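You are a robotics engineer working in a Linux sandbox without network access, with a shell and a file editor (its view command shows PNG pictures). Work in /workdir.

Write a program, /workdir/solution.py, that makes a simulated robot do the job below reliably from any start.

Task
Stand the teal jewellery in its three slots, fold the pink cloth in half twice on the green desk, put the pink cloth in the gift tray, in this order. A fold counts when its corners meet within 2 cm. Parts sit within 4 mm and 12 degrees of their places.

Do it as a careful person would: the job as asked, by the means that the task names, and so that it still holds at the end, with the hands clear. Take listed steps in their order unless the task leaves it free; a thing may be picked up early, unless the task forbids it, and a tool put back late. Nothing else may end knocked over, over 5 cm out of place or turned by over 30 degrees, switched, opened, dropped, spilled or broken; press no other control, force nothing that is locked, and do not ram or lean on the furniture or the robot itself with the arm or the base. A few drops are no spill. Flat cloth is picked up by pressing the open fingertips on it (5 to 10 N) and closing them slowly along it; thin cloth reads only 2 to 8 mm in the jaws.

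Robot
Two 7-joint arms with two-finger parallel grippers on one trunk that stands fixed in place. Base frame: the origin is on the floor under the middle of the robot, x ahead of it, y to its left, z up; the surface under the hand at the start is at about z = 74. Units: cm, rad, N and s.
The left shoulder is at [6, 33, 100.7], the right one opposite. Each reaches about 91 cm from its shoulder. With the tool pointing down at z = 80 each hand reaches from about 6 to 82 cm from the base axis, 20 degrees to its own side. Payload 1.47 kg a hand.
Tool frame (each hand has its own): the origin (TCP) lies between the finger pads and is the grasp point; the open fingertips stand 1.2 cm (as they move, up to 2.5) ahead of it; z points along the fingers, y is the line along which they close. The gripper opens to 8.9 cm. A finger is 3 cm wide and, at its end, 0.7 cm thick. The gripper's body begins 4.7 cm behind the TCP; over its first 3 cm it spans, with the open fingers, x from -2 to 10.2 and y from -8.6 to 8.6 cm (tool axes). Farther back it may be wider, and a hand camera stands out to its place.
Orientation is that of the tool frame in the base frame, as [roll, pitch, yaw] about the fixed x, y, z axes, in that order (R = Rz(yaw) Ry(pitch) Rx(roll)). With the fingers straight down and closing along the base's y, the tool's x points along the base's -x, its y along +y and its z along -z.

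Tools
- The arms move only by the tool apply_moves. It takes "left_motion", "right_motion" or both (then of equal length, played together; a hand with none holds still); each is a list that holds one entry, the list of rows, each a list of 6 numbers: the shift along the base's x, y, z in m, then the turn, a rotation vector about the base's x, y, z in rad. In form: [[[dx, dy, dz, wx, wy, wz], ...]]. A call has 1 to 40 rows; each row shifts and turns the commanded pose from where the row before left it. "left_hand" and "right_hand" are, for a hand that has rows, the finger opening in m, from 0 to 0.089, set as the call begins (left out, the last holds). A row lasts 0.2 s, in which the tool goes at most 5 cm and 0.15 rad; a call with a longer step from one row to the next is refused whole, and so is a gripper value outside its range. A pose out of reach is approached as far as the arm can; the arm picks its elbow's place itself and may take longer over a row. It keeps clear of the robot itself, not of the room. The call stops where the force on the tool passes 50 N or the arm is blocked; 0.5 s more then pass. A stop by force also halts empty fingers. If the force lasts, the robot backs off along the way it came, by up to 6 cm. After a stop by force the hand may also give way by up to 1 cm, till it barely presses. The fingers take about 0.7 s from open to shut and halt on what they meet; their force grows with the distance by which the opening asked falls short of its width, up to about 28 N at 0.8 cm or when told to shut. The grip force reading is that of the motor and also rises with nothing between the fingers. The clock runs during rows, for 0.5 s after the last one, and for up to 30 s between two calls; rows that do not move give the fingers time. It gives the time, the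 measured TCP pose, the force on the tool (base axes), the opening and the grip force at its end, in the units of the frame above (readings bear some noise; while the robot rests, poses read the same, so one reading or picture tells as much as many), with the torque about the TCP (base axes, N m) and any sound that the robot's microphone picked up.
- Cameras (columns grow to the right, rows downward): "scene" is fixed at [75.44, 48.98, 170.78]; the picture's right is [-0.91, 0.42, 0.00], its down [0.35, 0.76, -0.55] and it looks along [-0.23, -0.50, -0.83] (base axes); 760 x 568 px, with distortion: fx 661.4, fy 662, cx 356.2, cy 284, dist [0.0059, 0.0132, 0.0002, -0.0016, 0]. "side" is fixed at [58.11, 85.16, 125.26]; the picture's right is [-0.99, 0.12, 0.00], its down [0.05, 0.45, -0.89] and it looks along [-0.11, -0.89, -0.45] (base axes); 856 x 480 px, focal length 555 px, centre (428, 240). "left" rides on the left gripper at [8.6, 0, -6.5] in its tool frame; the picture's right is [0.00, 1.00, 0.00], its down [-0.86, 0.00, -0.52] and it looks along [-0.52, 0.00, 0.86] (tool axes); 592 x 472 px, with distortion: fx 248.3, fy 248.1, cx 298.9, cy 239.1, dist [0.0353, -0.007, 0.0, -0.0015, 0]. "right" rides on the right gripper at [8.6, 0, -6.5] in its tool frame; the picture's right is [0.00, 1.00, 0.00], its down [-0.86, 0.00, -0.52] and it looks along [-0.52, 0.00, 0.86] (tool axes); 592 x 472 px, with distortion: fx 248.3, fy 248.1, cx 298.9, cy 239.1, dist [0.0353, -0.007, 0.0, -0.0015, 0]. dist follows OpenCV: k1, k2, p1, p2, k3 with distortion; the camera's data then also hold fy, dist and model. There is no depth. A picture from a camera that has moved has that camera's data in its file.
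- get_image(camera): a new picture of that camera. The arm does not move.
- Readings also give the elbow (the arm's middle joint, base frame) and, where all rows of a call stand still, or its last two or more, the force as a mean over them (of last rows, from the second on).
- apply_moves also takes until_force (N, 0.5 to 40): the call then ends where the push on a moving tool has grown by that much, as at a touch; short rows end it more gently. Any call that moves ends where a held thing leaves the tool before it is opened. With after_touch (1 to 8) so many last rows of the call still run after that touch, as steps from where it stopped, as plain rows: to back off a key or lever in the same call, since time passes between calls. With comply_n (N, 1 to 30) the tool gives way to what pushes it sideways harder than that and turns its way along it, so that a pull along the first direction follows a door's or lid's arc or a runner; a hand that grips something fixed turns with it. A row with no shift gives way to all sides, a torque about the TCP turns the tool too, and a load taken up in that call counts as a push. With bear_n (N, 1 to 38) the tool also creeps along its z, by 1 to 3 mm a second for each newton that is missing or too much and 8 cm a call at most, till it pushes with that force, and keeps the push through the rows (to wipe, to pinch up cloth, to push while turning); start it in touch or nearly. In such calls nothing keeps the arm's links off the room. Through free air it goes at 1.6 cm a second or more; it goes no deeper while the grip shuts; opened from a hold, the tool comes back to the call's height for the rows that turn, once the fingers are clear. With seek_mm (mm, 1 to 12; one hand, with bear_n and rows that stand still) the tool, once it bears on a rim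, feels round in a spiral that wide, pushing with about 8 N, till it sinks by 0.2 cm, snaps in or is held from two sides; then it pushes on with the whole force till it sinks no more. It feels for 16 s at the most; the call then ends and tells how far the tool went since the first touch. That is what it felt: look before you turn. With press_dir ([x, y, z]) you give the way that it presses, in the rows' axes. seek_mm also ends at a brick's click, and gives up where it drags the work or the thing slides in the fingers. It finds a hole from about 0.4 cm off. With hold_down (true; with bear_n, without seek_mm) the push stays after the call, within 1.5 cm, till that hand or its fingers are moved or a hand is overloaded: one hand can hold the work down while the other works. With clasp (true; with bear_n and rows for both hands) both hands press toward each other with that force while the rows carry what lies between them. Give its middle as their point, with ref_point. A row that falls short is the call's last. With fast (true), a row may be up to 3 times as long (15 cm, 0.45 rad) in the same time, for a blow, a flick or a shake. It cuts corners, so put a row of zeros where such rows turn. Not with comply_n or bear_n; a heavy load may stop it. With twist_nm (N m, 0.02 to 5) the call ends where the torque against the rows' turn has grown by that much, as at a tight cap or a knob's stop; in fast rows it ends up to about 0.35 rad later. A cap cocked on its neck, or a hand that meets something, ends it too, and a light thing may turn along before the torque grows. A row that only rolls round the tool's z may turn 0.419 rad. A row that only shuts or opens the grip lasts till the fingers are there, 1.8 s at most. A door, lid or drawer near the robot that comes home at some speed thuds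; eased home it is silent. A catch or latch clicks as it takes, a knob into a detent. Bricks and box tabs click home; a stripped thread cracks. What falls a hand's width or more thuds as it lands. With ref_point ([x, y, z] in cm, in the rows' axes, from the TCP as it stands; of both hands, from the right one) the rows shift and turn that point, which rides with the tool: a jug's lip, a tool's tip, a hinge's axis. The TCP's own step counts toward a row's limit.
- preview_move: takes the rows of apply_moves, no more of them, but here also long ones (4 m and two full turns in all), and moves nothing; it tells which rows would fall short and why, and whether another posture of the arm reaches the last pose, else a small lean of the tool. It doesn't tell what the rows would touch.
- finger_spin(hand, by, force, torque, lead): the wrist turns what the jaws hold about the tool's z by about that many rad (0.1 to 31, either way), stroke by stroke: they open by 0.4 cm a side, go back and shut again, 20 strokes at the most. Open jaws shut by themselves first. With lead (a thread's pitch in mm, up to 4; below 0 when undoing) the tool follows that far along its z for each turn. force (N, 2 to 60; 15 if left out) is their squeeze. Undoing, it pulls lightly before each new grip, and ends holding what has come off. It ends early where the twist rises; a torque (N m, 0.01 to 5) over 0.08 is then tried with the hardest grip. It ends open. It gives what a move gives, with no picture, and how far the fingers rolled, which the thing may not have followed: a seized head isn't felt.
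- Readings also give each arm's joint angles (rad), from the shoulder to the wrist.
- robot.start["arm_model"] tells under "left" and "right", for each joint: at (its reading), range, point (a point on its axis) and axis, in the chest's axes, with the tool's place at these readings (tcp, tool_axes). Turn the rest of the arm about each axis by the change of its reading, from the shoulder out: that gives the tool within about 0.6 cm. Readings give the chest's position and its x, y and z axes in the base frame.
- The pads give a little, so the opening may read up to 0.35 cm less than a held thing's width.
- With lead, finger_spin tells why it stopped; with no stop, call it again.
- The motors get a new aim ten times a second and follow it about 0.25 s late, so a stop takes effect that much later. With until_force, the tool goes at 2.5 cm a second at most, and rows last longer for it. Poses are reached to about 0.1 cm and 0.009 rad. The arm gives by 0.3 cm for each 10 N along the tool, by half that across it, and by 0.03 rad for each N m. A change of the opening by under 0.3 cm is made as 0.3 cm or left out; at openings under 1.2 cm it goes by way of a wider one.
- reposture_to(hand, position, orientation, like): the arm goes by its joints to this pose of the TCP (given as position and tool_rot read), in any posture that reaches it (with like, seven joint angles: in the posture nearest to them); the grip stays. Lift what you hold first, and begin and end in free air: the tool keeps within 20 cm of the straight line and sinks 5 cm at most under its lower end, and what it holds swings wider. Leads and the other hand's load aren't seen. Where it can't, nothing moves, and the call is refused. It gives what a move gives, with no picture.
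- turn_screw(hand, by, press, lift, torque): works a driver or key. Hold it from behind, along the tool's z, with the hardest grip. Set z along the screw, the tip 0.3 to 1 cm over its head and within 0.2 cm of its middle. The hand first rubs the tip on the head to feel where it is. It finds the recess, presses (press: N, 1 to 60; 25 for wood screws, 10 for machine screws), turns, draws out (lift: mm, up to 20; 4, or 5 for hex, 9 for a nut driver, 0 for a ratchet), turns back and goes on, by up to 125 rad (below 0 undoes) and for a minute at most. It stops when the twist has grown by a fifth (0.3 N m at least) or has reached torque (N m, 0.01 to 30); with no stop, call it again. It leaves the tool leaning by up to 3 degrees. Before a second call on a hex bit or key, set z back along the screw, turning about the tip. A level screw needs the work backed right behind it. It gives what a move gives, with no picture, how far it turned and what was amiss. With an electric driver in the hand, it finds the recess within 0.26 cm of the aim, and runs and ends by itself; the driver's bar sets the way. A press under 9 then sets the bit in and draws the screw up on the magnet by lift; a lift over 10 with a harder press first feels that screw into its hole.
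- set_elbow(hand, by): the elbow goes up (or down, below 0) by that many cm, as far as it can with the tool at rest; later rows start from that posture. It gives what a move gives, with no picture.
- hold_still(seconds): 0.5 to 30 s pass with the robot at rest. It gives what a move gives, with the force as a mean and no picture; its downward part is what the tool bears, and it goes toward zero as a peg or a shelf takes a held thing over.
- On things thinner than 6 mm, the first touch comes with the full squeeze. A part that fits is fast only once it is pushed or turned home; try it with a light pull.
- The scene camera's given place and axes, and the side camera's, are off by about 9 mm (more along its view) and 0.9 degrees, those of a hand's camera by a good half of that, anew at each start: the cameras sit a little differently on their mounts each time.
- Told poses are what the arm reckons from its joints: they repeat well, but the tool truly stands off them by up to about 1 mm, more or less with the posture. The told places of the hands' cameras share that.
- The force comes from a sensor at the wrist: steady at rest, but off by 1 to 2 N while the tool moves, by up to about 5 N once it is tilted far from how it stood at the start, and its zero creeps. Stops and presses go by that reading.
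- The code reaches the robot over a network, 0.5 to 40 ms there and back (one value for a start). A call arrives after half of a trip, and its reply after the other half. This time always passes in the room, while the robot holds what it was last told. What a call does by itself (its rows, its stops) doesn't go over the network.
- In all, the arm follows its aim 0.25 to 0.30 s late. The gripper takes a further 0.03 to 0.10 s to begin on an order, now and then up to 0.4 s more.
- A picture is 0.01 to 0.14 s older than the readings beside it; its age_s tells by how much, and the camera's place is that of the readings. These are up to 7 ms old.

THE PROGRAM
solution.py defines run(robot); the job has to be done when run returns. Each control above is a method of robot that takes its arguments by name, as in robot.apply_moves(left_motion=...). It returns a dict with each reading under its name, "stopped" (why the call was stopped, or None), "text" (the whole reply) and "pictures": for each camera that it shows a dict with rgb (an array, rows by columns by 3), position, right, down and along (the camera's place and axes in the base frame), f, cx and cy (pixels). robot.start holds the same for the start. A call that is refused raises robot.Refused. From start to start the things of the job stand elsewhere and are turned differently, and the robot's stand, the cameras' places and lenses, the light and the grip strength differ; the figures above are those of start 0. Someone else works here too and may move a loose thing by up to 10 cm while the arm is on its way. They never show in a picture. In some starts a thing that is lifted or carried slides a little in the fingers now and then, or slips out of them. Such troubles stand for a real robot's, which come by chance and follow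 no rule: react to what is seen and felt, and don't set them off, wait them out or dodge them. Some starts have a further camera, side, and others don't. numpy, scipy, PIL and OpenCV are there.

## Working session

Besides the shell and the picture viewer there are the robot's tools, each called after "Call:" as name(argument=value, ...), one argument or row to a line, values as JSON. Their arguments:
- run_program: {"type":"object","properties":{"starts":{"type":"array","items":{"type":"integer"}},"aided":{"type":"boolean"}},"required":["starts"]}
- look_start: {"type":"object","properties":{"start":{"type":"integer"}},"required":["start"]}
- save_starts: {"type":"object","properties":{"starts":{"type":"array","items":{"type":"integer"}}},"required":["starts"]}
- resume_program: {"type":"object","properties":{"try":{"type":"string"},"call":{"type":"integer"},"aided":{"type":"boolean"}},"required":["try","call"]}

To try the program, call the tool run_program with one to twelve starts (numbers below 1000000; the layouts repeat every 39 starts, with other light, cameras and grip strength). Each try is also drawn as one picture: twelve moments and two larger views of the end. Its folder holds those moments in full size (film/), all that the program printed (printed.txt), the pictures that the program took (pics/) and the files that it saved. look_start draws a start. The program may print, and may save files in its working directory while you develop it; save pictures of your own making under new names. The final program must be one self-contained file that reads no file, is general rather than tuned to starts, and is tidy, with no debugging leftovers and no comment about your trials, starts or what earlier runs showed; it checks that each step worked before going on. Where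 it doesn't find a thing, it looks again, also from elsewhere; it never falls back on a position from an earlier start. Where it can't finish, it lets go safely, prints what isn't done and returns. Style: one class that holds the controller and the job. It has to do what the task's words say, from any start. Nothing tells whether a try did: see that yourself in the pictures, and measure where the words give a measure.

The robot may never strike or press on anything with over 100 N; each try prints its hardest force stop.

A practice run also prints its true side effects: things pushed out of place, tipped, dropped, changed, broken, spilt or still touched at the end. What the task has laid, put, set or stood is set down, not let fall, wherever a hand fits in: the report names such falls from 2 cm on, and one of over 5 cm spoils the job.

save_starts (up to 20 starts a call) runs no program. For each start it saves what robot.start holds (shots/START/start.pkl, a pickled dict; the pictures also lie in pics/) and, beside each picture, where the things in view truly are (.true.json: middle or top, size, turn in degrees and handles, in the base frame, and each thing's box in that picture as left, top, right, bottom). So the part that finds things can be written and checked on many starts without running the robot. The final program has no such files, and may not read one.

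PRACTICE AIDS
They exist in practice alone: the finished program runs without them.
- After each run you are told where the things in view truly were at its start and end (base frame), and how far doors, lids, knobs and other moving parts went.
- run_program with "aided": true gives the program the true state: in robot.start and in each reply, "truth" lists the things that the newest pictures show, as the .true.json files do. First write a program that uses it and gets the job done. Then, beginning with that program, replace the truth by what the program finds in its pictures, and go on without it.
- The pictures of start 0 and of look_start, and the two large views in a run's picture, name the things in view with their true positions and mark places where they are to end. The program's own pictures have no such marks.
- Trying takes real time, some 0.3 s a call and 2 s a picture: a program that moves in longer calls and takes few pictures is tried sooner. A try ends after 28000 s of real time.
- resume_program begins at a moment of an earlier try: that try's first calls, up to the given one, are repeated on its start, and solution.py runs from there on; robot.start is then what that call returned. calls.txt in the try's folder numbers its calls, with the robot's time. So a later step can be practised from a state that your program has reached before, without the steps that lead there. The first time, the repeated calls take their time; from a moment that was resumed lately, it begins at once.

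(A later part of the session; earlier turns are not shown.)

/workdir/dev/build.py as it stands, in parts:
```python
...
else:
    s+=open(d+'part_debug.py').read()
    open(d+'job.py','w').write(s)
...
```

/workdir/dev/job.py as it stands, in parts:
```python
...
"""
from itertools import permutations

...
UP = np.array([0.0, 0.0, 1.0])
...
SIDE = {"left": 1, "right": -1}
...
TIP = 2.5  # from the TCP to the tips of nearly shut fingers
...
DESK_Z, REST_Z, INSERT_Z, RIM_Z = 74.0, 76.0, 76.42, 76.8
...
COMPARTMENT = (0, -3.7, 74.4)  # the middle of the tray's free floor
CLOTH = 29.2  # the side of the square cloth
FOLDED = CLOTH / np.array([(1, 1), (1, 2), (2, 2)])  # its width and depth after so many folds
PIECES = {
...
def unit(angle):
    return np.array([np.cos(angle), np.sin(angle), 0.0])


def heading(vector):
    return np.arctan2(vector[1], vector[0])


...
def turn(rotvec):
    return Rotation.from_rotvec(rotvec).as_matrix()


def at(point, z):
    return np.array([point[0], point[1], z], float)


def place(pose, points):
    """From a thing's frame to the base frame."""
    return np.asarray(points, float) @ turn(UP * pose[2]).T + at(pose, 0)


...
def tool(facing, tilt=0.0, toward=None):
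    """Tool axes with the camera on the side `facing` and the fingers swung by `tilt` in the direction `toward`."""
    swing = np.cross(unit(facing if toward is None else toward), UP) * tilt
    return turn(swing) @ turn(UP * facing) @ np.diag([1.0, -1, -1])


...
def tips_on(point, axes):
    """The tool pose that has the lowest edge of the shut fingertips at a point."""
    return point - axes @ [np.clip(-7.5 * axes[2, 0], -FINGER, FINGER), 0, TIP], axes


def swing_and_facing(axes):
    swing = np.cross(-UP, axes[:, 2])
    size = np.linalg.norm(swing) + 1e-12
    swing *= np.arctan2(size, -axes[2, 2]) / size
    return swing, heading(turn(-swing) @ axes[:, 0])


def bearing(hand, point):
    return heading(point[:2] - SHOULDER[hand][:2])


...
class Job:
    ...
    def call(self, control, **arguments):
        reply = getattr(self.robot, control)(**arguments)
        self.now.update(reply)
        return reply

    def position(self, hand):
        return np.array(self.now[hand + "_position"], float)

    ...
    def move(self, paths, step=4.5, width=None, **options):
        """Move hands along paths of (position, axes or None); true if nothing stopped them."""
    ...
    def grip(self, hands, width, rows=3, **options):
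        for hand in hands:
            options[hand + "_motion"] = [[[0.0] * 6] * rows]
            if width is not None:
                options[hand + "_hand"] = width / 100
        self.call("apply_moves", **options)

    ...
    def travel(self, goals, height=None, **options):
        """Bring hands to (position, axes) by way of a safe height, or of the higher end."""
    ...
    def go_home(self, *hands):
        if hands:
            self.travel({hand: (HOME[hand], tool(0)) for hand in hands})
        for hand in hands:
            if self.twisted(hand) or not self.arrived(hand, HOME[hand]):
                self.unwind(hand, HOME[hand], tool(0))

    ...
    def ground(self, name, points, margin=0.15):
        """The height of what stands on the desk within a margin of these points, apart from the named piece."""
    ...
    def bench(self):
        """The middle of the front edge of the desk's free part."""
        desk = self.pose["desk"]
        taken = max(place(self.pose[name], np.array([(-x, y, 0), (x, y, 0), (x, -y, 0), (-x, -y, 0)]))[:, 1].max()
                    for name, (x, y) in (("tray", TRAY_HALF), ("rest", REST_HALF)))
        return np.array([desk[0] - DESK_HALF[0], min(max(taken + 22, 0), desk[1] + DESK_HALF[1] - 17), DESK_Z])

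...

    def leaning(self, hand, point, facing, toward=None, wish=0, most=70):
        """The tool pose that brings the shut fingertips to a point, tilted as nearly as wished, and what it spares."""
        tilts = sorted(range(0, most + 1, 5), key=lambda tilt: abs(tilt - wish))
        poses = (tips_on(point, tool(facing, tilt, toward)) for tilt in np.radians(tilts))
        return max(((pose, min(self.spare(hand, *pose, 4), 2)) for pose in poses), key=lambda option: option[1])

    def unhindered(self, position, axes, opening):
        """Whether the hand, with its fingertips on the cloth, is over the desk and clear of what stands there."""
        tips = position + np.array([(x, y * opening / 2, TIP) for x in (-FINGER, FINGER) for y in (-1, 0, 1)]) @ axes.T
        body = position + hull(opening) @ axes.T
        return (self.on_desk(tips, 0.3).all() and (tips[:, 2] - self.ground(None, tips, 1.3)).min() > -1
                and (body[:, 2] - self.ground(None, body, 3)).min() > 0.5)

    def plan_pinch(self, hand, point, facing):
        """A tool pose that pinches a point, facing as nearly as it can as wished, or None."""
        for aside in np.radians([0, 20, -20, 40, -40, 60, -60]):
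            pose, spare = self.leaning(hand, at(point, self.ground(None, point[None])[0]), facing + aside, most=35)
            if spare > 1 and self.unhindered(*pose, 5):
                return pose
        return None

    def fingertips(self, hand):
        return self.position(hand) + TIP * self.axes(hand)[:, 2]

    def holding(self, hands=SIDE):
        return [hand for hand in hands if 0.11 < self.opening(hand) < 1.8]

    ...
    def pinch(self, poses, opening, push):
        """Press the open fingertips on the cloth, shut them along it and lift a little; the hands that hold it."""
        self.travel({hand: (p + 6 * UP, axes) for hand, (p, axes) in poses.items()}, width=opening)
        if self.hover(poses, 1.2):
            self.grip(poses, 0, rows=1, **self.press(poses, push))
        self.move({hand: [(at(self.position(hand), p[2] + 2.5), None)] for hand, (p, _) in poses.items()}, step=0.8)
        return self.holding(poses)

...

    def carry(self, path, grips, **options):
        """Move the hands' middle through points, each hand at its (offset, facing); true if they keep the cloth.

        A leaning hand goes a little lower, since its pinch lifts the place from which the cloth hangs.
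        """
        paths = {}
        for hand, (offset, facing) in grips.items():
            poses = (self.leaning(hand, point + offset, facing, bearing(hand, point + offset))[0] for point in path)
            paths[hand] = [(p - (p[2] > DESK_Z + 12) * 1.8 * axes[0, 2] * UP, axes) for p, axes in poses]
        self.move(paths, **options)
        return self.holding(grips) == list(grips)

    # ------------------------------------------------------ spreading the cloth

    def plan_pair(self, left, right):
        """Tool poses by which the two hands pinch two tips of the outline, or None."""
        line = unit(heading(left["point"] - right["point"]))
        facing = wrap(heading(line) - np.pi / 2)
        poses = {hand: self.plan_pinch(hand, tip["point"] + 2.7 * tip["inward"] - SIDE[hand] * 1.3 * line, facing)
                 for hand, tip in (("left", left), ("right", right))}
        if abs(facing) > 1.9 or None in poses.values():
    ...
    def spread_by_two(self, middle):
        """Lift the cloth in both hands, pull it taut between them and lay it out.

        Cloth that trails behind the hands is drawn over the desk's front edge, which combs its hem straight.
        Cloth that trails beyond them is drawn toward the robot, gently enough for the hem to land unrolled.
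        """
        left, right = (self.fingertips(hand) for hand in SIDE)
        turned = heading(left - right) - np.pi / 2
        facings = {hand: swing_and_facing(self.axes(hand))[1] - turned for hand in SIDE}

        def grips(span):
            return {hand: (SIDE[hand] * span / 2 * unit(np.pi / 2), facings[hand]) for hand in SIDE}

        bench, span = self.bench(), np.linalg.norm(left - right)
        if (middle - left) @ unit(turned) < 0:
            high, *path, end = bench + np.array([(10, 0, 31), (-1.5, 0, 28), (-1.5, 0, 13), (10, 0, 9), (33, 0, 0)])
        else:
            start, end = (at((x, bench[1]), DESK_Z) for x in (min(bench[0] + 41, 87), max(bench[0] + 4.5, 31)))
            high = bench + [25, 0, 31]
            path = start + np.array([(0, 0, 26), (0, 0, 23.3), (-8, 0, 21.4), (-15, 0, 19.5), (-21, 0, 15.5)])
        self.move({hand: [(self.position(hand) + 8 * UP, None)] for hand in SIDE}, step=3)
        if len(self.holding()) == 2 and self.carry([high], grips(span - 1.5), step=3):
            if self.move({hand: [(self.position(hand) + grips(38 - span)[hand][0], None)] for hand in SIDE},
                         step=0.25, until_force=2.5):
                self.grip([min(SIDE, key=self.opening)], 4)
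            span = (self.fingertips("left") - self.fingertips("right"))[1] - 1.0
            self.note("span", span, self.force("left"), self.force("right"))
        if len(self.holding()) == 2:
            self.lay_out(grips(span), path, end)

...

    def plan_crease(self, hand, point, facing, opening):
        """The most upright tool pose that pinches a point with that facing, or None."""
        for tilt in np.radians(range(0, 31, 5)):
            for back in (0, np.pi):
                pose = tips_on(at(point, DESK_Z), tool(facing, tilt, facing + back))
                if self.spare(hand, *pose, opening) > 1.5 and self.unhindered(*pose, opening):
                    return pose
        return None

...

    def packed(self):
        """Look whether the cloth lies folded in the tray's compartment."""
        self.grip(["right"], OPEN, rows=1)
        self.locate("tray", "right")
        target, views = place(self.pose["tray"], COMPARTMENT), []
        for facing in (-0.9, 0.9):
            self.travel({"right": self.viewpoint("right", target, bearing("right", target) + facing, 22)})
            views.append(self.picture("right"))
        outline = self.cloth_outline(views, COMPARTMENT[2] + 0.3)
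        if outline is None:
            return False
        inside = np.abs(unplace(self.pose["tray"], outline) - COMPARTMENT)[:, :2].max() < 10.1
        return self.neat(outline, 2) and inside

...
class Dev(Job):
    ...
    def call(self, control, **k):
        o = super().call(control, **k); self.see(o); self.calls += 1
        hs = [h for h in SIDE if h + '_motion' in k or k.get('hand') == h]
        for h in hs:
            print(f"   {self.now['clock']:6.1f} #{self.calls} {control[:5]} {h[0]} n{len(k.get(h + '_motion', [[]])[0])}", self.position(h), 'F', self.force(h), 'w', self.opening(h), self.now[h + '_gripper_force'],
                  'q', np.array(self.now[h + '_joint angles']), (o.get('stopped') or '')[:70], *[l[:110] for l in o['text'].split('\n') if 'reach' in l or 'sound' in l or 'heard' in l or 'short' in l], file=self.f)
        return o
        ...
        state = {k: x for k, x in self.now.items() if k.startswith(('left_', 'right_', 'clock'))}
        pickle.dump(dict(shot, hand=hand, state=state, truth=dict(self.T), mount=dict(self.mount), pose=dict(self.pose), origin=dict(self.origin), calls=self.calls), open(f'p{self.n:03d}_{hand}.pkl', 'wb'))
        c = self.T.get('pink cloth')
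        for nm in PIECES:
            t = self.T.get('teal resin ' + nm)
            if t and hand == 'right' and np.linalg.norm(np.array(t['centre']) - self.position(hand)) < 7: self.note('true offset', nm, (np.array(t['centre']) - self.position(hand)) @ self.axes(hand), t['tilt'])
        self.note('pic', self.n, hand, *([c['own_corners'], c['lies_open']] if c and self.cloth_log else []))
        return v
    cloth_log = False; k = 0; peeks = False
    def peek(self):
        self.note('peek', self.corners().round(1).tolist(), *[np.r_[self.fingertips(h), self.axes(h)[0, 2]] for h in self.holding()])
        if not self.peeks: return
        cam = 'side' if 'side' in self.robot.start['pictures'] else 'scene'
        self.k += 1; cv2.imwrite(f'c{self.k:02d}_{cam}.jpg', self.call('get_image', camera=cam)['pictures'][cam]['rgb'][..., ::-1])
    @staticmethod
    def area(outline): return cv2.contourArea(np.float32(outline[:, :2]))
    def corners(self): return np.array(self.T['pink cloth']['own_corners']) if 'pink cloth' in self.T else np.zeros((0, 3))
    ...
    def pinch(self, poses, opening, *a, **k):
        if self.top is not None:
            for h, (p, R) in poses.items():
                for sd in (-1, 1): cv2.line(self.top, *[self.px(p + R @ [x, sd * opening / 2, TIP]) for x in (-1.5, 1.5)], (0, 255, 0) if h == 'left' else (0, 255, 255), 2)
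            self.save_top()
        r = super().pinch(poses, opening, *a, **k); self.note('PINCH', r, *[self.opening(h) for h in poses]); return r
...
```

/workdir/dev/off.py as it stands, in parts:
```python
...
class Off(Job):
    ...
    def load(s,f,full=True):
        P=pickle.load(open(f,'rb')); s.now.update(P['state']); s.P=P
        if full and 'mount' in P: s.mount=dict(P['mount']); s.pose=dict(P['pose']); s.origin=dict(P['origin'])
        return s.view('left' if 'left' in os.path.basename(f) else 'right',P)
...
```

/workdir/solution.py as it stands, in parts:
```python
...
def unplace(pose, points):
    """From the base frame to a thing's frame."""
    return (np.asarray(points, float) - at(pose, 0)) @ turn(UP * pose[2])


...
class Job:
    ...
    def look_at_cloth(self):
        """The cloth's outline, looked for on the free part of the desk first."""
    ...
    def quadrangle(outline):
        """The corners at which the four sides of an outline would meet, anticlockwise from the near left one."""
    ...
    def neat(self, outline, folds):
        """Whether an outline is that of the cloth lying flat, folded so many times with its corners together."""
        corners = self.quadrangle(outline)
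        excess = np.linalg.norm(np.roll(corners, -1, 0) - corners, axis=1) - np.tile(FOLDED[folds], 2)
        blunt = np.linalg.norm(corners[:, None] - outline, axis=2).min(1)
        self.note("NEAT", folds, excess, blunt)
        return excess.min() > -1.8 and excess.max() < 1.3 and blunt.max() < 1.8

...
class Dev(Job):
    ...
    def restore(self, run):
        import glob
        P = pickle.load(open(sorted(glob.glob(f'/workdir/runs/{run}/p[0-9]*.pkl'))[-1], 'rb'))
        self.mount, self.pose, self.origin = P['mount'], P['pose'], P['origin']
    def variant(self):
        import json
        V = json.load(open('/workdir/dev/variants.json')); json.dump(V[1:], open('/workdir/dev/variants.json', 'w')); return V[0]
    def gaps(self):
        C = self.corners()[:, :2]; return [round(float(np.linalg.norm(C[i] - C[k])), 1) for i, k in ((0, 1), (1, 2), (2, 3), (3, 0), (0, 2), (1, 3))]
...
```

```bash
cd /workdir/dev; cp part_cloth.py old_cloth_060.py; python3 - <<'EOF'
s=open('part_cloth.py').read()
a=s.index("    def leaning("); b=s.index("    def unhindered(")
s=s[:a]+'''    def leaning(self, hand, point, facing, toward=None, swing=0 * UP, most=70):
        """The tool pose with its fingertips at a point and swung as wished, leaning on `toward` as its reach asks."""
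        toward = bearing(hand, point) if toward is None else toward
        swings = (swing + tilt * unit(toward) for tilt in np.radians(range(0, most + 1, 5)))
        options = (tool(facing, np.linalg.norm(swing), heading(swing)) for swing in swings)
        axes = max(options, key=lambda axes: min(self.spare(hand, point - TIP * axes[:, 2], axes, 4), 2.5))
        return point - TIP * axes[:, 2], axes

'''+s[b:]
a=s.index("    def plan_pinch("); b=s.index("    def fingertips(")
s=s[:a]+'''    def plan_pinch(self, hand, point, facing, lean=0, freedom=(0, 20, -20, 40, -40, 60, -60)):
        """A tool pose that pinches a point with both fingers alike, facing as nearly as it can as wished, or None."""
        point = at(point, self.ground(None, point[None])[0])
        for facing in facing + np.radians(freedom):
            toward = facing if np.cos(facing - bearing(hand, point)) > 0 else facing + np.pi
            pose = tips_on(point, self.leaning(hand, point, facing, toward, lean * unit(facing), 35)[1])
            if self.spare(hand, *pose, 5) > 0.8 and self.unhindered(*pose, 5):
                return pose
        return None

'''+s[b:]
a=s.index("    def carry("); b=s.index("    # ------------------------------------------------------ spreading")
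s=s[:a]+'''    def carry(self, path, grips, **options):
        """Move the hands' middle through points, each hand at its (offset, facing); true if they keep the cloth."""
        self.move({hand: [self.leaning(hand, point + offset, facing) for point in path]
                   for hand, (offset, facing) in grips.items()}, **options)
        return self.holding(grips) == list(grips)

'''+s[b:]
a=s.index("    def plan_crease("); b=s.index("    def packed(")
s=s[:a]+'''    def crease_paths(self, stations, trail):
        """Tool paths that carry the crease between the hands through stations of its middle and the way ahead."""
        left, right = (self.fingertips(hand) for hand in SIDE)
        middle, ahead = (left + right) / 2, heading(left - right) - np.pi / 2
        spin = np.linspace(ahead, stations[0][1], 7)
        first = np.linspace(at(middle, stations[0][0][2]), stations[0][0], 7)
        paths = {hand: [] for hand in SIDE}
        for hand in SIDE:
            swing, facing = swing_and_facing(self.axes(hand))
            for k, (point, way) in enumerate([*zip(first, spin), *stations[1:]]):
                turned = turn(UP * (way - ahead))
                tips = point + turned @ (self.fingertips(hand) - middle)
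                lean = turned @ np.cross(UP, swing) - trail * min(k / 6, 1) * unit(way)
                paths[hand].append(self.leaning(hand, tips, facing + way - ahead, swing=lean))
        return {hand: path[:7] for hand, path in paths.items()}, {hand: path[7:] for hand, path in paths.items()}

    def draw_down(self, approach, paths, way, beyond):
        """Bring the hanging cloth into place, draw it down along tool paths, let go and brush its crease flat."""
        self.move(approach, step=2.5)
        self.call("hold_still", seconds=0.5)
        self.peek()
        self.move(paths, step=1.8)
        self.peek()
        self.grip(paths, 2.3)
        self.move({hand: [(self.position(hand) + beyond * unit(way) + step, None)
                          for step in (0, 5 * UP, [0, 6 * SIDE[hand], 10])] for hand in paths}, step=1.8)

    def pinch_across(self, corners, grips, opening, push):
        """Pinch the middles of the left and right sides, each hand at its (inset, facing, lean); None if out of reach."""
        ends = dict(left=(corners[0] + corners[3]) / 2, right=(corners[1] + corners[2]) / 2)
        line = unit(heading(ends["left"] - ends["right"]))
        poses = {hand: self.plan_pinch(hand, ends[hand] - SIDE[hand] * inset * line, heading(facing * line), lean,
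                                       (0, 10, -10, 20, -20)) for hand, (inset, facing, lean) in grips.items()}
        if None in poses.values():
            return None
        self.travel({hand: (p + 9 * UP + 5 * SIDE[hand] * line, axes) for hand, (p, axes) in poses.items()}, width=opening)
        return self.pinch(poses, opening, push)

    def first_fold(self, corners):
        """Lift the cloth by the middles of two hems, turn it a quarter and draw it down to the right, doubled."""
        hands = self.pinch_across(corners, dict(left=(2.3, 1, 0), right=(2.3, 1, 0)), 4, 7)
        if hands == list(SIDE):
            end, way = self.bench() + [17, -13, 0], -np.pi / 2
            stations = [(end + [0, left, height], way)
                        for left, height in ((26, 15.3), (17, 11.8), (12, 8.3), (4, 2), (0, 1.2))]
            self.draw_down(*self.crease_paths(stations, np.radians(self.V["trail"])), way, 4)
        return hands is not None

    def second_fold(self, corners):
        """Lift the strip by the middles of its long sides and draw it over the desk's front edge, doubled."""
        V = self.V
        hands = self.pinch_across(corners, dict(left=(V["il"], 1, V["ll"]), right=(V["ir"], -1, V["lr"])), V["w"], V["f"])
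        if hands == list(SIDE):
            edge = self.bench() + [0, -8, 0]
            stations = [(edge + [ahead, 0, height], 0)
                        for ahead, height in ((-3.5, 15.5), (-3.5, 8), (3, 7), (11, 3), (17, 1.2))]
            self.draw_down(*self.crease_paths(stations, 0), 0, V["brush"])
        return hands is not None

    def plan_packing(self):
        """The best tool path over one of the tray's sides into its compartment, and the way that it goes."""
        tray, plans = self.pose["tray"], []
        for way, across, trail in product(tray[2] + [0, np.pi], (np.pi / 2, -np.pi / 2), np.radians([25, 15, 5])):
            axes = tool(way + across, trail, way + np.pi)
            path = [(place(tray, COMPARTMENT) + gone * unit(way) + height * UP - TIP * axes[:, 2], axes)
                    for gone, height in ((-13.5, 19), (-13.5, 13.5), (-8, 13), (-3, 9.5), (1, 5), (5.3, 1.2))]
            spare = min(self.spare("right", *pose, 2.3) for pose in path)
            plans.append((min(spare, 1) + trail - np.cos(way) / 20, path, way))
        return max(plans, key=lambda plan: plan[0])[1:]

    def pack(self, corners):
        """Lift the folded cloth by its last crease and draw it into the compartment; false if out of reach."""
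        V = self.V
        crease = (corners[2] + corners[3]) / 2
        body = unit(heading(corners.mean(0) - crease))
        pose = self.plan_pinch("right", crease + V["ti"] * body, heading(body) - np.pi / 2, 0, (0, 10, -10, 20, -20))
        if pose is None:
            return False
        self.go_home("left")
        if self.pinch({"right": pose}, V["tw"], V["tf"]):
            here, (path, way) = self.position("right"), self.plan_packing()
            approach = [(here + 5 * body + 6 * UP, None), (at(here + 7 * body, DESK_Z + 26), None),
                        (at(path[0][0], DESK_Z + 26), path[0][1]), path[0]]
            self.draw_down({"right": approach}, {"right": path[1:]}, way, V["tb"])
        return True

'''+s[b:]
s=s.replace("(10, 0, 9), (33, 0, 0)])","(10, 0, 9), (31, 0, 0)])")
open('part_cloth.py','w').write(s)
h=open('part_head.py').read()
h=h.replace("from itertools import permutations","from itertools import permutations, product").replace("[(1, 1), (1, 2), (2, 2)]","[(1, 1), (2, 1), (2, 2)]")
open('part_head.py','w').write(h)
d=open('part_debug.py').read()
d=d.replace("    cloth_log = False;","    V = dict(trail=25, il=2.4, ll=0.0, ir=2.0, lr=-0.37, w=4, f=13, brush=4, ti=1.0, tw=4, tf=10, tb=2)\n    cloth_log = False;")
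open('part_debug.py','w').write(d)
EOF
grep -n "leaning\|plan_crease" part_*.py | cut -c1-140; grep -h "TOP\|R flat" ../runs/059_start205/log.txt ../runs/059_start208/log.txt ../runs/059_start203/log.txt | grep -B1 "R flat" | cut -c1-170; cat build.py; cat job.py
```

```text
part_cloth.py:80:    def leaning(self, hand, point, facing, toward=None, swing=0 * UP, most=70):
part_cloth.py:81:        """The tool pose with its fingertips at a point and swung as wished, leaning on `toward` as its reach asks."""
part_cloth.py:100:            pose = tips_on(point, self.leaning(hand, point, facing, toward, lean * unit(facing), 35)[1])
part_cloth.py:142:        self.move({hand: [self.leaning(hand, point + offset, facing) for point in path]
part_cloth.py:290:                paths[hand].append(self.leaning(hand, tips, facing + way - ahead, swing=lean))
 133.0 #70 TOP 3 0.96 [[41.5, -7.4, 74.1], [70.2, -7.8, 74.1], [70.7, 20.8, 74.6], [43.1, 21.1, 74.7]] [28.7, 28.6, 27.6, 28.5, 40.6, 39.6]
 133.0 #70 R flat [28.7, 28.6, 27.6, 28.5, 40.6, 39.6]
--
 398.8 #204 TOP 10 0.95 [[65.5, -7.9, 75.4], [65.6, 20.9, 74.1], [36.8, 20.2, 74.2], [37.2, -8.3, 74.1]] [28.8, 28.8, 28.5, 28.3, 40.2, 40.7]
 398.8 #204 R flat [28.8, 28.8, 28.5, 28.3, 40.2, 40.7]
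--
 184.6 #96 TOP 4 0.98 [[56.8, -5.1, 74.1], [56.4, 23.4, 74.3], [85.9, 23.9, 74.1], [85.9, -4.6, 74.2]] [28.5, 29.5, 28.5, 29.1, 41.1, 40.7]
 184.6 #96 R flat [28.5, 29.5, 28.5, 29.1, 41.1, 40.7]
--
 260.1 #136 TOP 6 0.98 [[56.8, -6.5, 74.1], [56.0, 22.6, 74.3], [85.1, 23.1, 74.5], [85.8, -5.3, 74.2]] [29.1, 29.1, 28.4, 29.0, 41.0, 40.8]
 260.1 #136 R flat [29.1, 29.1, 28.4, 29.0, 41.0, 40.8]
 297.8 #156 TOP 7 0.99 [[56.3, -5.0, 74.1], [56.2, 24.3, 74.2], [85.2, 24.0, 74.1], [85.1, -5.0, 74.2]] [29.3, 29.0, 29.0, 28.8, 40.9, 41.2]
 297.8 #156 R flat [29.3, 29.0, 29.0, 28.8, 40.9, 41.2]
 336.3 #176 TOP 8 0.98 [[56.7, -4.9, 74.1], [56.1, 24.1, 74.2], [85.4, 24.9, 74.1], [84.8, -3.8, 74.1]] [29.0, 29.3, 28.7, 28.1, 41.4, 40.0]
 336.3 #176 R flat [29.0, 29.3, 28.7, 28.1, 41.4, 40.0]
 375.2 #196 TOP 9 0.98 [[56.6, -6.8, 74.1], [55.8, 22.0, 74.2], [85.0, 23.2, 74.1], [85.2, -5.4, 74.1]] [28.8, 29.2, 28.6, 28.6, 41.3, 40.2]
 375.2 #196 R flat [28.8, 29.2, 28.6, 28.6, 41.3, 40.2]
--
 166.4 #92 TOP 4 0.97 [[70.1, 25.6, 74.1], [70.8, -3.3, 74.1], [41.5, -3.7, 74.1], [41.7, 25.0, 74.1]] [28.9, 29.3, 28.7, 28.4, 40.9, 40.6]
 166.4 #92 R flat [28.9, 29.3, 28.7, 28.4, 40.9, 40.6]
#!/usr/bin/env python3
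"""build.py final | dev [extra.py]"""
import sys,re
d='/workdir/dev/'
s=''.join(open(d+f'part_{p}.py').read() for p in('head','motion','vision','jewel','cloth','tail'))
if sys.argv[1]=='final':
    s=re.sub(r'^ *self\.(note|peek)\(.*\)\n','',s,flags=re.M)
    open(d+'job_final.py','w').write(s)
else:
    s+=open(d+'part_debug.py').read()
    open(d+'job.py','w').write(s)
    for f in sys.argv[2:]: s+='\n'+open(f).read()
open('/workdir/solution.py','w').write(s)
"""Stand the jewellery in its slots, fold the cloth twice and lay it in the gift tray.

Lengths are in cm and angles in rad, in the base frame unless said otherwise.
The pose of a thing on the desk is (x, y, yaw).
"""
from itertools import permutations

import cv2
import numpy as np
from scipy.ndimage import gaussian_filter1d, minimum_filter1d
from scipy.optimize import least_squares
from scipy.spatial.transform import Rotation

UP = np.array([0.0, 0.0, 1.0])

# The robot.
SIDE = {"left": 1, "right": -1}
SHOULDER = {"left": np.array([6, 33, 100.7]), "right": np.array([6, -33, 100.7])}
HOME = {"left": np.array([34, 40, 104.0]), "right": np.array([34, -38, 104.0])}
OPEN = 8.9
WRIST = 24.7  # from the wrist to the TCP
TIP = 2.5  # from the TCP to the tips of nearly shut fingers
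FINGER = 1.5  # half of a finger's width
HAND_HULL = np.array(
    [(11.3, y, z) for y in (-2, 2) for z in (-10.3, -6.3)]
    + [(-5.5, y, z) for y in (-3, 3) for z in (-13, -8)]
    + [(5.3 * np.cos(a), 5.3 * np.sin(a), z) for a in np.arange(8) * np.pi / 4 for z in (-10, -14, -18, -22)]
)
KNUCKLES = np.array([(x, y, z) for x in (-2, 2) for y in (-1, 1) for z in (-3.5, -7.7)])
MOUNT_SPREAD = np.array([0.35, 0.35, 0.7, 0.006, 0.006, 0.006])

# The things, each in its own frame but with heights above the floor.
DESK_Z, REST_Z, INSERT_Z, RIM_Z = 74.0, 76.0, 76.42, 76.8
DESK_HALF, REST_HALF, TRAY_HALF = (25.0, 44.7), (10.5, 3.0), (10.3, 14.0)
SLOT_Y = 9.95
COMPARTMENT = (0, -3.7, 74.4)  # the middle of the tray's free floor
CLOTH = 29.2  # the side of the square cloth
FOLDED = CLOTH / np.array([(1, 1), (1, 2), (2, 2)])  # its width and depth after so many folds
PIECES = {
    "pendant": dict(radius=2.0, width=0.7, stand=(7.4, 0, 76.7), slot=7.38, slot_half=(1.98, 0.41)),
    "ring": dict(radius=1.3, width=1.0, stand=(2.1, 0, 76.5), slot=2.08, slot_half=(1.29, 0.56)),
    "bangle": dict(radius=3.8, width=2.0, stand=(-5.3, 0, 78.2), slot=-5.52, slot_half=(3.35, 1.06)),
}

# Where the fingertips can take hold of a thing: its thickness there, then points with the tool's facing.
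HOLDS = {
    "rest": (6.0, [((0, 0, 74.4), 0), ((0, 0, 74.4), np.pi)]),
    "tray": (0.4, [((x, y, 75.0), facing + flip) for flip in (0, np.pi)
                   for x, y, facing in ((10.1, -4, np.pi / 2), (-10.1, -4, np.pi / 2), (0, -13.8, 0))]),
}

# Outlines: centre, half size, height of a side seen from without and from within, colour step inward.
REDDER, BLUER, DARKER = np.array([1, -1, 0]), np.array([0, -1, 1]), -np.ones(3) / 3
OUTLINES = {
    "desk": [((0, 0), DESK_HALF, None, DESK_Z, -REDDER)],
    "rest": [((0, 0), REST_HALF, DESK_Z + 0.1, REST_Z, REDDER)],
    "tray": [((0, 0), TRAY_HALF, DESK_Z + 0.15, RIM_Z, BLUER)]
    + [((p["slot"], SLOT_Y), p["slot_half"], INSERT_Z, INSERT_Z, DARKER) for p in PIECES.values()],
}

# Looks from above: the height of the plane, then patches of centre, half size and colour.
GREEN = (150, 155, 136)
LOOKS = {
    "rest": (75.5, [((0, 0), (12.5, 5), GREEN), ((0, 0), REST_HALF, (185, 148, 100))]),
    "tray": (INSERT_Z, [((0, 0), (12, 15.7), GREEN), ((0, 0), TRAY_HALF, (78, 85, 105)),
                        ((0, SLOT_Y), (9.9, 3.7), (205, 192, 170))]
             + [((p["slot"], SLOT_Y), p["slot_half"], (120, 110, 98)) for p in PIECES.values()]),
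}


def unit(angle):
    return np.array([np.cos(angle), np.sin(angle), 0.0])


def heading(vector):
    return np.arctan2(vector[1], vector[0])


def wrap(angle):
    return (angle + np.pi) % (2 * np.pi) - np.pi


def turn(rotvec):
    return Rotation.from_rotvec(rotvec).as_matrix()


def at(point, z):
    return np.array([point[0], point[1], z], float)


def place(pose, points):
    """From a thing's frame to the base frame."""
    return np.asarray(points, float) @ turn(UP * pose[2]).T + at(pose, 0)


def unplace(pose, points):
    """From the base frame to a thing's frame."""
    return (np.asarray(points, float) - at(pose, 0)) @ turn(UP * pose[2])


def nearest_facing(axis, facing):
    """The facing next to the given one at which the fingers close along the axis."""
    return facing + wrap(2 * (heading(axis) + np.pi / 2 - facing)) / 2


def gap_to_box(pose, half, points):
    """Level distance from points to the rectangle of that pose and half size."""
    return np.linalg.norm(np.maximum(np.abs(unplace(pose, points)[..., :2]) - half, 0), axis=-1)


def tool(facing, tilt=0.0, toward=None):
    """Tool axes with the camera on the side `facing` and the fingers swung by `tilt` in the direction `toward`."""
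    swing = np.cross(unit(facing if toward is None else toward), UP) * tilt
    return turn(swing) @ turn(UP * facing) @ np.diag([1.0, -1, -1])


def tip_at(opening):
    """From the TCP to the fingertips, which swing back as they open."""
    return np.sqrt(5.5 ** 2 - (opening / 2 - 0.85) ** 2) - 3


def hull(opening):
    """The outermost points of a hand, in the tool frame."""
    return np.r_[HAND_HULL, KNUCKLES * [1, 6.5 + opening / 4, 1]]


def tips_on(point, axes):
    """The tool pose that has the lowest edge of the shut fingertips at a point."""
    return point - axes @ [np.clip(-7.5 * axes[2, 0], -FINGER, FINGER), 0, TIP], axes


def swing_and_facing(axes):
    swing = np.cross(-UP, axes[:, 2])
    size = np.linalg.norm(swing) + 1e-12
    swing *= np.arctan2(size, -axes[2, 2]) / size
    return swing, heading(turn(-swing) @ axes[:, 0])


def bearing(hand, point):
    return heading(point[:2] - SHOULDER[hand][:2])


def spare_stretch(hand, position, axes):
    """How much farther the arm could stretch."""
    to_shoulder = SHOULDER[hand] - (position - WRIST * axes[..., 2])
    across = np.linalg.norm(np.cross(to_shoulder, axes[..., 2]), axis=-1)
    return 64.8 - np.hypot(across - 7.6, (to_shoulder * axes[..., 2]).sum(-1))


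def spare_reach(hand, position, axes):
    """How much farther the arm could stretch or draw in."""
    return min(spare_stretch(hand, position, axes), np.linalg.norm(position - WRIST * axes[:, 2] - SHOULDER[hand]) - 26)


def shades(rgb):
    """Redness, blueness and brightness, of which the first two hardly change with the light."""
    red, green, blue = np.moveaxis(np.log(np.asarray(rgb, np.float32) + 5), -1, 0)
    return np.stack([red - green, blue - green, green / 4], -1)


def grow(mask, pixels):
    disc = cv2.getStructuringElement(cv2.MORPH_ELLIPSE, (2 * abs(pixels) + 1,) * 2)
    return (cv2.dilate if pixels > 0 else cv2.erode)(mask.astype(np.uint8), disc) > 0


class Job:
    def __init__(self, robot):
        self.robot = robot
        self.now = dict(robot.start)
        self.mount = {hand: np.zeros(6) for hand in SIDE}
        self.pose = {}
        self.origin = {}
        self.seated = []
        self.chance = np.random.default_rng()
        self.todo = ["stand the jewellery in its slots", "fold the cloth twice", "put the cloth in the tray"]

    # ---------------------------------------------------------------- motion

    def call(self, control, **arguments):
        reply = getattr(self.robot, control)(**arguments)
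        self.now.update(reply)
        return reply

    def position(self, hand):
        return np.array(self.now[hand + "_position"], float)

    def axes(self, hand):
        return Rotation.from_euler("xyz", self.now[hand + "_tool_rot"]).as_matrix()

    def opening(self, hand):
        return self.now[hand + "_gripper_width"]

    def force(self, hand):
        return np.array(self.now[hand + "_ft_force"], float)

    def spare_room(self, position, axes, opening):
        """How far the hand stays from the wall behind the desk and from the sill that stands out of it."""
        if "desk" not in self.pose:
            return np.full(np.shape(position)[:-1], np.inf)
        points = position[..., None, :] + hull(opening) @ np.swapaxes(axes, -1, -2)
        wall = self.pose["desk"][0] + DESK_HALF[0] - np.interp(points[..., 2], [89, 93], [0.3, 6.2])
        return (wall - points[..., 0]).min(-1)

    def spare(self, hand, position, axes, opening=OPEN, rise=0.0):
        """The least that the arm's reach and the room leave over, at a pose and on the way up from it."""
        if abs(wrap(swing_and_facing(axes)[1] - bearing(hand, position))) > 2.6:
            return -np.inf
        return min(min(spare_reach(hand, p, axes), self.spare_room(p, axes, opening))
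                   for p in (position, position + rise * UP))

    def waypoints(self, hand, path):
        """A path as rows of position, swing and facing, turning so that the wrist stays within its range."""
        position, (swing, facing) = self.position(hand), swing_and_facing(self.axes(hand))
        wound = bearing(hand, position) + SIDE[hand] * self.now[hand + "_joint angles"][6]
        keys = [np.r_[position, swing, wound + wrap(facing - wound)]]
        for position, axes in path:
            if axes is None:
                keys.append(np.r_[position, keys[-1][3:]])
            else:
                swing, facing = swing_and_facing(axes)
                straight = bearing(hand, position)
                keys.append(np.r_[position, swing, straight + wrap(facing - straight)])
        return np.array(keys)

    def rows(self, paths, step, width):
        """Rows of equal number for the hands, bent where they would come too near the wall or the end of reach."""
        keys = {hand: self.waypoints(hand, path) for hand, path in paths.items()}
        rows = {hand: [] for hand in paths}
        for leg in range(len(next(iter(paths.values())))):
            count = max(max(np.linalg.norm(k[leg + 1, :3] - k[leg, :3]) / step,
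                            np.linalg.norm(k[leg + 1, 3:] - k[leg, 3:]) / 0.13) for k in keys.values())
            count = max(int(np.ceil(count)), 1)
            while True:
                steps = {}
                for hand, k in keys.items():
                    line = np.linspace(k[leg], k[leg + 1], count + 1)
                    turns = Rotation.from_rotvec(line[:, 3:6]) * Rotation.from_rotvec(line[:, 6:] * UP)
                    first = 1 if leg == 0 else 0
                    points, axes = line[first:, :3], turns.as_matrix()[first:] * [1, -1, -1]
                    points[:, 0] += np.minimum(self.spare_room(points, axes, max(self.opening(hand), width)) - 0.7, 0)
                    outward = (points - SHOULDER[hand]) * [1, 1, 0]
                    outward /= np.linalg.norm(outward, axis=1, keepdims=True)
                    points += 1.1 * np.minimum(spare_stretch(hand, points, axes), 0)[:, None] * outward
                    steps[hand] = np.c_[np.diff(line[:, :3], axis=0) / 100, (turns[1:] * turns[:-1].inv()).as_rotvec()]
                if all(np.linalg.norm(s.reshape(-1, 2, 3), axis=2).max(0) @ [0, 1] < 0.148
                       and np.linalg.norm(s[:, :3], axis=1).max() < 0.049 for s in steps.values()) or count > 200:
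                    break
                count += 1
            for hand in rows:
                rows[hand] += steps[hand].tolist()
        return rows

    def move(self, paths, step=4.5, width=None, **options):
        """Move hands along paths of (position, axes or None); true if nothing stopped them."""
        rows = self.rows(paths, step, width or 0)
        for first in range(0, len(next(iter(rows.values()))), 40):
            arguments = dict(options)
            for hand in rows:
                arguments[hand + "_motion"] = [rows[hand][first:first + 40]]
                if width is not None:
                    arguments[hand + "_hand"] = width / 100
            if self.call("apply_moves", **arguments)["stopped"]:
                return False
        return True

    def go(self, hand, *path, **options):
        return self.move({hand: path}, **options)

    def shift(self, hand, by, **options):
        return self.go(hand, (self.position(hand) + by, None), **options)

    def grip(self, hands, width, rows=3, **options):
        for hand in hands:
            options[hand + "_motion"] = [[[0.0] * 6] * rows]
            if width is not None:
                options[hand + "_hand"] = width / 100
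        self.call("apply_moves", **options)

    def arrived(self, hand, position, within=0.5):
        return np.linalg.norm(self.position(hand) - position) < within

    def travel(self, goals, height=None, **options):
        """Bring hands to (position, axes) by way of a safe height, or of the higher end."""
< truncated lines 322-1272 >
...if len(self.holding()) == 2:
            self.lay_out(grips(span), path, end)

    def spread(self, outline, held, stuck):
        """Take the cloth by its likeliest corners, or if stuck by one, and lay it out anew; where it was let go."""
        poses = not stuck and self.choose_pair(outline, held) or self.choose_spot(outline)
        self.go_home(*(hand for hand in SIDE if hand not in poses))
        hands = self.pinch(poses, 4.4, 7)
        for hand, (position, axes) in poses.items():
            if hand not in hands:
                self.pinch({hand: (position + 0.8 * unit(heading(outline.mean(0) - position)), axes)}, 5, 12)
        if len(self.holding(poses)) == 2:
            self.spread_by_two(outline.mean(0))
        if len(self.holding(poses)) == 1:
            self.spread_by_one(*self.holding(poses))
        return [at(self.fingertips(hand), DESK_Z) for hand in poses]

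    def flatten(self, outline):
        """Lay the cloth out over and over till it lies open and flat; its outline."""
        held, best, stalls = [], 0, 0
        while not self.neat(outline, 0):
            shown = cv2.contourArea(np.float32(outline[:, :2])) / CLOTH ** 2
            best, stalls = (shown, 0) if shown > best + 0.07 else (best, stalls + 1)
            stuck = stalls >= (2 if best < 0.62 else 5)
            held, best = self.spread(outline, held, stuck), 0 if stuck else best
            outline = self.look_at_cloth()
        return outline

    # -------------------------------------------------------- folding the cloth

    def plan_crease(self, hand, point, facing, opening):
        """The most upright tool pose that pinches a point with that facing, or None."""
        for tilt in np.radians(range(0, 31, 5)):
            for back in (0, np.pi):
                pose = tips_on(at(point, DESK_Z), tool(facing, tilt, facing + back))
                if self.spare(hand, *pose, opening) > 1.5 and self.unhindered(*pose, opening):
                    return pose
        return None

    def draw_down(self, paths, way, beyond):
        """Draw the hanging cloth down along tool paths, let go and brush its crease flat."""
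        self.call("hold_still", seconds=0.5)
        self.peek()
        self.move(paths, step=1.8)
        self.peek()
        self.grip(paths, 2.3)
        self.move({hand: [(self.position(hand) + beyond * way + rise * UP, None) for rise in (0, 9)] for hand in paths},
                  step=1.8)

    def lay_doubled(self, grips, opening):
        """Let the cloth hang doubled from its pinched crease and lay it so on the free part of the desk."""
        bench, hang, way = self.bench(), CLOTH / 2 + 0.7 - opening / 2, -unit(0)
        end = at((max(bench[0] + 7, 38), bench[1]), DESK_Z)
        run = min(end[0] + 28, bench[0] + 38, 80) - end[0]
        points = [end - left * way + height * UP for left, height in
                  ((run, hang + 2), (0.65 * run, hang - 1.5), (0.45 * run, hang - 5), (4, 2), (0, 1.2))]
        paths = {hand: [self.leaning(hand, point + offset, facing, 0, wish=30)[0] for point in points]
                 for hand, (offset, facing) in grips.items()}
        self.move({hand: [(at(self.position(hand), path[0][0][2]), None), path[0]] for hand, path in paths.items()}, step=2.5)
        self.draw_down(paths, way, opening / 2 + 2)

    def first_fold(self, corners):
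        """Lift the cloth by the middles of its left and right hems and lay it down doubled; false if out of reach."""
        left, right = (corners[0] + corners[3]) / 2, (corners[1] + corners[2]) / 2
        line = unit(heading(left - right))
        poses = {hand: self.plan_crease(hand, point - SIDE[hand] * 2.3 * line, heading(SIDE[hand] * line), 4)
                 for hand, point in (("left", left), ("right", right))}
        if None in poses.values():
            return False
        if len(self.pinch(poses, 4, 7)) == 2:
            span = np.linalg.norm(self.fingertips("left") - self.fingertips("right"))
            self.lay_doubled({hand: (SIDE[hand] * span / 2 * unit(np.pi / 2), SIDE[hand] * np.pi / 2) for hand in SIDE}, 4)
        return True

    def second_fold(self, corners):
        """Lift the strip by its middle and lay it down doubled; false if out of reach."""
        facing = heading(corners[2] + corners[3] - corners[0] - corners[1])
        for hand, other in (("right", "left"), ("left", "right")):
            pose = self.plan_crease(hand, corners.mean(0), facing, 8)
            if pose:
                self.go_home(other)
                if self.pinch({hand: pose}, 8, 14):
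                    self.lay_doubled({hand: (-7 * unit(np.pi / 2), -SIDE[hand] * np.pi / 2)}, 8)
                return True
        return False

    def plan_packing(self, across):
        """The best way over the tray's side into the compartment for a tool that faces across it: merit, poses, way."""
        tray, plans = self.pose["tray"], []
        for way in (tray[2], tray[2] + np.pi):
            points = [place(tray, COMPARTMENT) + gone * unit(way) + height * UP
                      for gone, height in ((-12, 15), (-12, 12), (-7, 10.8), (-3, 7), (1, 3), (4.3, 1))]
            poses, spares = zip(*(self.leaning("right", p, way + across, bearing("right", p)) for p in points))
            body = poses[-1][0] + 3 * unit(way) + hull(2.3) @ poses[-1][1].T
            clear = (body[:, 2] - self.ground(None, body, 3)).min()
            upright = sum(-axes[2, 2] for _, axes in poses)
            plans.append((min(*spares, clear) + upright - np.cos(way) / 20, poses, unit(way)))
        return max(plans, key=lambda plan: plan[0])

    def pack(self, corners):
        """Lift the folded cloth by its last crease and draw it into the compartment; false if out of reach."""
        crease = (corners[0] + corners[1]) / 2
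        body = unit(heading(corners.mean(0) - crease))
        pinches = {across: self.plan_crease("right", crease + 2.2 * body, heading(-body) + across, 6)
                   for across in (np.pi / 2, -np.pi / 2)}
        across = max(filter(pinches.get, pinches), key=lambda across: self.plan_packing(across)[0], default=None)
        if across is None:
            return False
        self.go_home("left")
        if self.pinch({"right": pinches[across]}, 6, 14):
            here = self.position("right")
            self.go("right", (here + 5 * body + 6 * UP, None), (at(here + 7 * body, DESK_Z + 24), None), step=2.5)
            _, poses, way = self.plan_packing(across)
            self.go("right", (at(poses[0][0], DESK_Z + 24), poses[0][1]), poses[0], step=2.5)
            self.note("tray seen", self.pose["tray"], self.fit(self.picture("right"), "tray", self.pose["tray"], share=0.3))
            self.draw_down({"right": poses[1:]}, way, 3)
        return True

    def packed(self):
        """Look whether the cloth lies folded in the tray's compartment."""
        self.grip(["right"], OPEN, rows=1)
        self.locate("tray", "right")
        target, views = place(self.pose["tray"], COMPARTMENT), []
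        for facing in (-0.9, 0.9):
            self.travel({"right": self.viewpoint("right", target, bearing("right", target) + facing, 22)})
            views.append(self.picture("right"))
        outline = self.cloth_outline(views, COMPARTMENT[2] + 0.3)
        if outline is None:
            return False
        inside = np.abs(unplace(self.pose["tray"], outline) - COMPARTMENT)[:, :2].max() < 10.1
        return self.neat(outline, 2) and inside

    def fold_and_pack(self):
        """Go from stage to stage, each time looking at the result, and start over where it is not neat."""
        folds, held = 0, []
        for _ in range(12):
            outline = self.look_at_cloth()
            folds = next((count for count in range(folds, -1, -1) if self.neat(outline, count)), None)
            if folds is None or not (self.first_fold, self.second_fold, self.pack)[folds](self.quadrangle(outline)):
                folds, held = 0, self.spread(outline, held)
            elif folds < 2:
                folds += 1
            elif self.packed():
                return
        raise RuntimeError("the cloth could not be folded neatly")
    # ------------------------------------------------------------------- job

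    def let_go(self):
        """Lower whatever the hands still hold till it touches, and release it."""
        for hand in SIDE:
            if self.opening(hand) > 0.11 and self.now[hand + "_gripper_force"] > 6:
                self.go(hand, (at(self.position(hand), DESK_Z + TIP), None), step=0.5, until_force=3)
                self.grip([hand], min(self.opening(hand) + 2, OPEN))
                self.shift(hand, 9 * UP)

    def run(self):
        try:
            self.survey()
            self.stand_jewellery()
            self.todo.pop(0)
            self.park_rest()
            self.fold_and_pack()
            self.put_back()
        except (RuntimeError, self.robot.Refused) as trouble:
            print(f"Stopped: {trouble}. Not done: {'; '.join(self.todo)}.")
            self.let_go()
        self.go_home(*SIDE)


def run(robot):
    Job(robot).run()

import pickle, time, traceback
np.set_printoptions(precision=2, suppress=True, linewidth=200)
class Dev(Job):
    def __init__(self, robot):
        super().__init__(robot); self.n = 0; self.T = {}; self.calls = 0; self.t0 = time.time()
        self.f = open('log.txt', 'w', buffering=1); self.see(robot.start)
    def see(self, o):
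        if o.get('truth'): self.T.update({t['name']: t for t in o['truth']})
    def note(self, *a):
        print(f"{self.now['clock']:6.1f} #{self.calls}", *[np.round(x, 2) if isinstance(x, (float, np.ndarray)) else x for x in a], file=self.f)
    def call(self, control, **k):
        o = super().call(control, **k); self.see(o); self.calls += 1
        hs = [h for h in SIDE if h + '_motion' in k or k.get('hand') == h]
        for h in hs:
            print(f"   {self.now['clock']:6.1f} #{self.calls} {control[:5]} {h[0]} n{len(k.get(h + '_motion', [[]])[0])}", self.position(h), 'F', self.force(h), 'w', self.opening(h), self.now[h + '_gripper_force'],
                  'q', np.array(self.now[h + '_joint angles']), (o.get('stopped') or '')[:70], *[l[:110] for l in o['text'].split('\n') if 'reach' in l or 'sound' in l or 'heard' in l or 'short' in l], file=self.f)
        return o
    def view(self, hand, shot):
        v = super().view(hand, shot); self.n += 1; v['n'] = self.n
        cv2.imwrite(f'p{self.n:03d}_{hand}.jpg', shot['rgb'][..., ::-1], [cv2.IMWRITE_JPEG_QUALITY, 92])
        state = {k: x for k, x in self.now.items() if k.startswith(('left_', 'right_', 'clock'))}
        pickle.dump(dict(shot, hand=hand, state=state, truth=dict(self.T), mount=dict(self.mount), pose=dict(self.pose), origin=dict(self.origin), calls=self.calls), open(f'p{self.n:03d}_{hand}.pkl', 'wb'))
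        c = self.T.get('pink cloth')
        for nm in PIECES:
            t = self.T.get('teal resin ' + nm)
            if t and hand == 'right' and np.linalg.norm(np.array(t['centre']) - self.position(hand)) < 7: self.note('true offset', nm, (np.array(t['centre']) - self.position(hand)) @ self.axes(hand), t['tilt'])
        self.note('pic', self.n, hand, *([c['own_corners'], c['lies_open']] if c and self.cloth_log else []))
        return v
    cloth_log = False; k = 0; peeks = False
    def peek(self):
        self.note('peek', self.corners().round(1).tolist(), *[np.r_[self.fingertips(h), self.axes(h)[0, 2]] for h in self.holding()])
        if not self.peeks: return
        cam = 'side' if 'side' in self.robot.start['pictures'] else 'scene'
        self.k += 1; cv2.imwrite(f'c{self.k:02d}_{cam}.jpg', self.call('get_image', camera=cam)['pictures'][cam]['rgb'][..., ::-1])
    @staticmethod
    def area(outline): return cv2.contourArea(np.float32(outline[:, :2]))
    def corners(self): return np.array(self.T['pink cloth']['own_corners']) if 'pink cloth' in self.T else np.zeros((0, 3))
    top = None; story = []
    def px(self, p): return int((self.top_c[1] + 25 - p[1]) * 8), int((self.top_c[0] + 25 - p[0]) * 8)
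    def save_top(self): cv2.imwrite(self.top_f, self.top[..., ::-1])
    def cloth_outline(self, views, *a, **k):
        o = super().cloth_outline(views, *a, **k)
        c = self.top_c = np.array([self.pose['desk'][0], self.bench()[1] if o is None else o[:, 1].mean()])
        im = self.top = np.ascontiguousarray(self.from_above(views[0], c - 25, c + 25, 0.125, 74.2, 'rgb')[1][::-1, ::-1].clip(0, 255).astype(np.uint8))
        if o is not None:
            for p in o[::4]: cv2.circle(im, self.px(p), 0, (255, 255, 255), -1)
            for t in self.tips(o): cv2.circle(im, self.px(t['point']), 3, (255, 255, 0), 1)
            cv2.putText(im, f"{self.area(o) / CLOTH ** 2:.2f}", (330, 22), 0, 0.7, (255, 255, 255), 2)
        for i, q in enumerate(self.corners()): cv2.circle(im, self.px(q), 2, (0, 0, 255), -1); cv2.putText(im, str(i), self.px(q), 0, 0.6, (0, 0, 255), 2)
        self.k += 1; self.top_f = f'c{self.k:02d}_top.jpg'; self.save_top()
        pickle.dump(dict(outline=o, corners=self.corners(), pose=dict(self.pose), pics=[v['n'] for v in views], calls=self.calls), open(self.top_f[:-3] + 'pkl', 'wb'))
        self.note('TOP', self.k, None if o is None else self.area(o) / CLOTH ** 2, self.corners().round(1).tolist(), self.gaps() if len(self.corners()) else '')
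        self.story.append(None if o is None else round(self.area(o) / CLOTH ** 2, 2))
        return o
    def pinch(self, poses, opening, *a, **k):
        if self.top is not None:
            for h, (p, R) in poses.items():
                for sd in (-1, 1): cv2.line(self.top, *[self.px(p + R @ [x, sd * opening / 2, TIP]) for x in (-1.5, 1.5)], (0, 255, 0) if h == 'left' else (0, 255, 255), 2)
            self.save_top()
        r = super().pinch(poses, opening, *a, **k); self.note('PINCH', r, *[self.opening(h) for h in poses]); return r
    def restore(self, run):
        import glob
        P = pickle.load(open(sorted(glob.glob(f'/workdir/runs/{run}/p[0-9]*.pkl'))[-1], 'rb'))
        self.mount, self.pose, self.origin = P['mount'], P['pose'], P['origin']
    def variant(self):
        import json
        V = json.load(open('/workdir/dev/variants.json')); json.dump(V[1:], open('/workdir/dev/variants.json', 'w')); return V[0]
    def gaps(self):
        C = self.corners()[:, :2]; return [round(float(np.linalg.norm(C[i] - C[k])), 1) for i, k in ((0, 1), (1, 2), (2, 3), (3, 0), (0, 2), (1, 3))]
    def quick_start(self):
        HOLDS['rest'] = (6.0, [((4, 0, 74.4), 0), ((7, 0, 74.4), np.pi)])
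        self.survey(); self.go_home('left'); self.park_rest(); self.note('bench', self.bench())
    def calibrate(self, views):
        super().calibrate(views); self.note('mount', self.mount, self.pose)
def run(robot):
    job = Dev(robot)
    try: MAIN(job)
    except Exception: traceback.print_exc(file=job.f); print(traceback.format_exc()[-400:])
    job.note('real', time.time() - job.t0)
def MAIN(job): job.run()
```

```bash
cd /workdir/dev; cat > x13.py <<'EOF'
def rel(j):
    C = j.corners(); return f"{(C - C.mean(0))[:, :2].round(1).tolist()} z {np.round(C[:, 2] - 74, 1)} max {max(j.gaps())}"
def MAIN(j):
    v = j.variant(); j.restore(v['run']); j.V = dict(j.V, **v); j.peeks = v.get('peeks', False)
    o = pickle.load(open(f"/workdir/runs/{v['run']}/{v['top']}_top.pkl", 'rb'))['outline']
    for k in range(v['from'], v.get('to', 3)):
        r = (j.first_fold, j.second_fold, j.pack)[k](j.quadrangle(o))
        if k < 2: o = j.look_at_cloth(); ok = j.neat(o, k + 1)
        else: ok = j.packed(); print(unplace(j.pose['tray'], j.corners()).round(1)[:, :2].tolist())
        print(k, r, ok, j.gaps(), rel(j) if k else '', '#', j.calls)
EOF
echo '[{"run":"059_start203","top":"c04","from":0,"peeks":true}]' > variants.json; python3 build.py dev x13.py; python3 -m py_compile ../solution.py
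```

```text
(no output)
```

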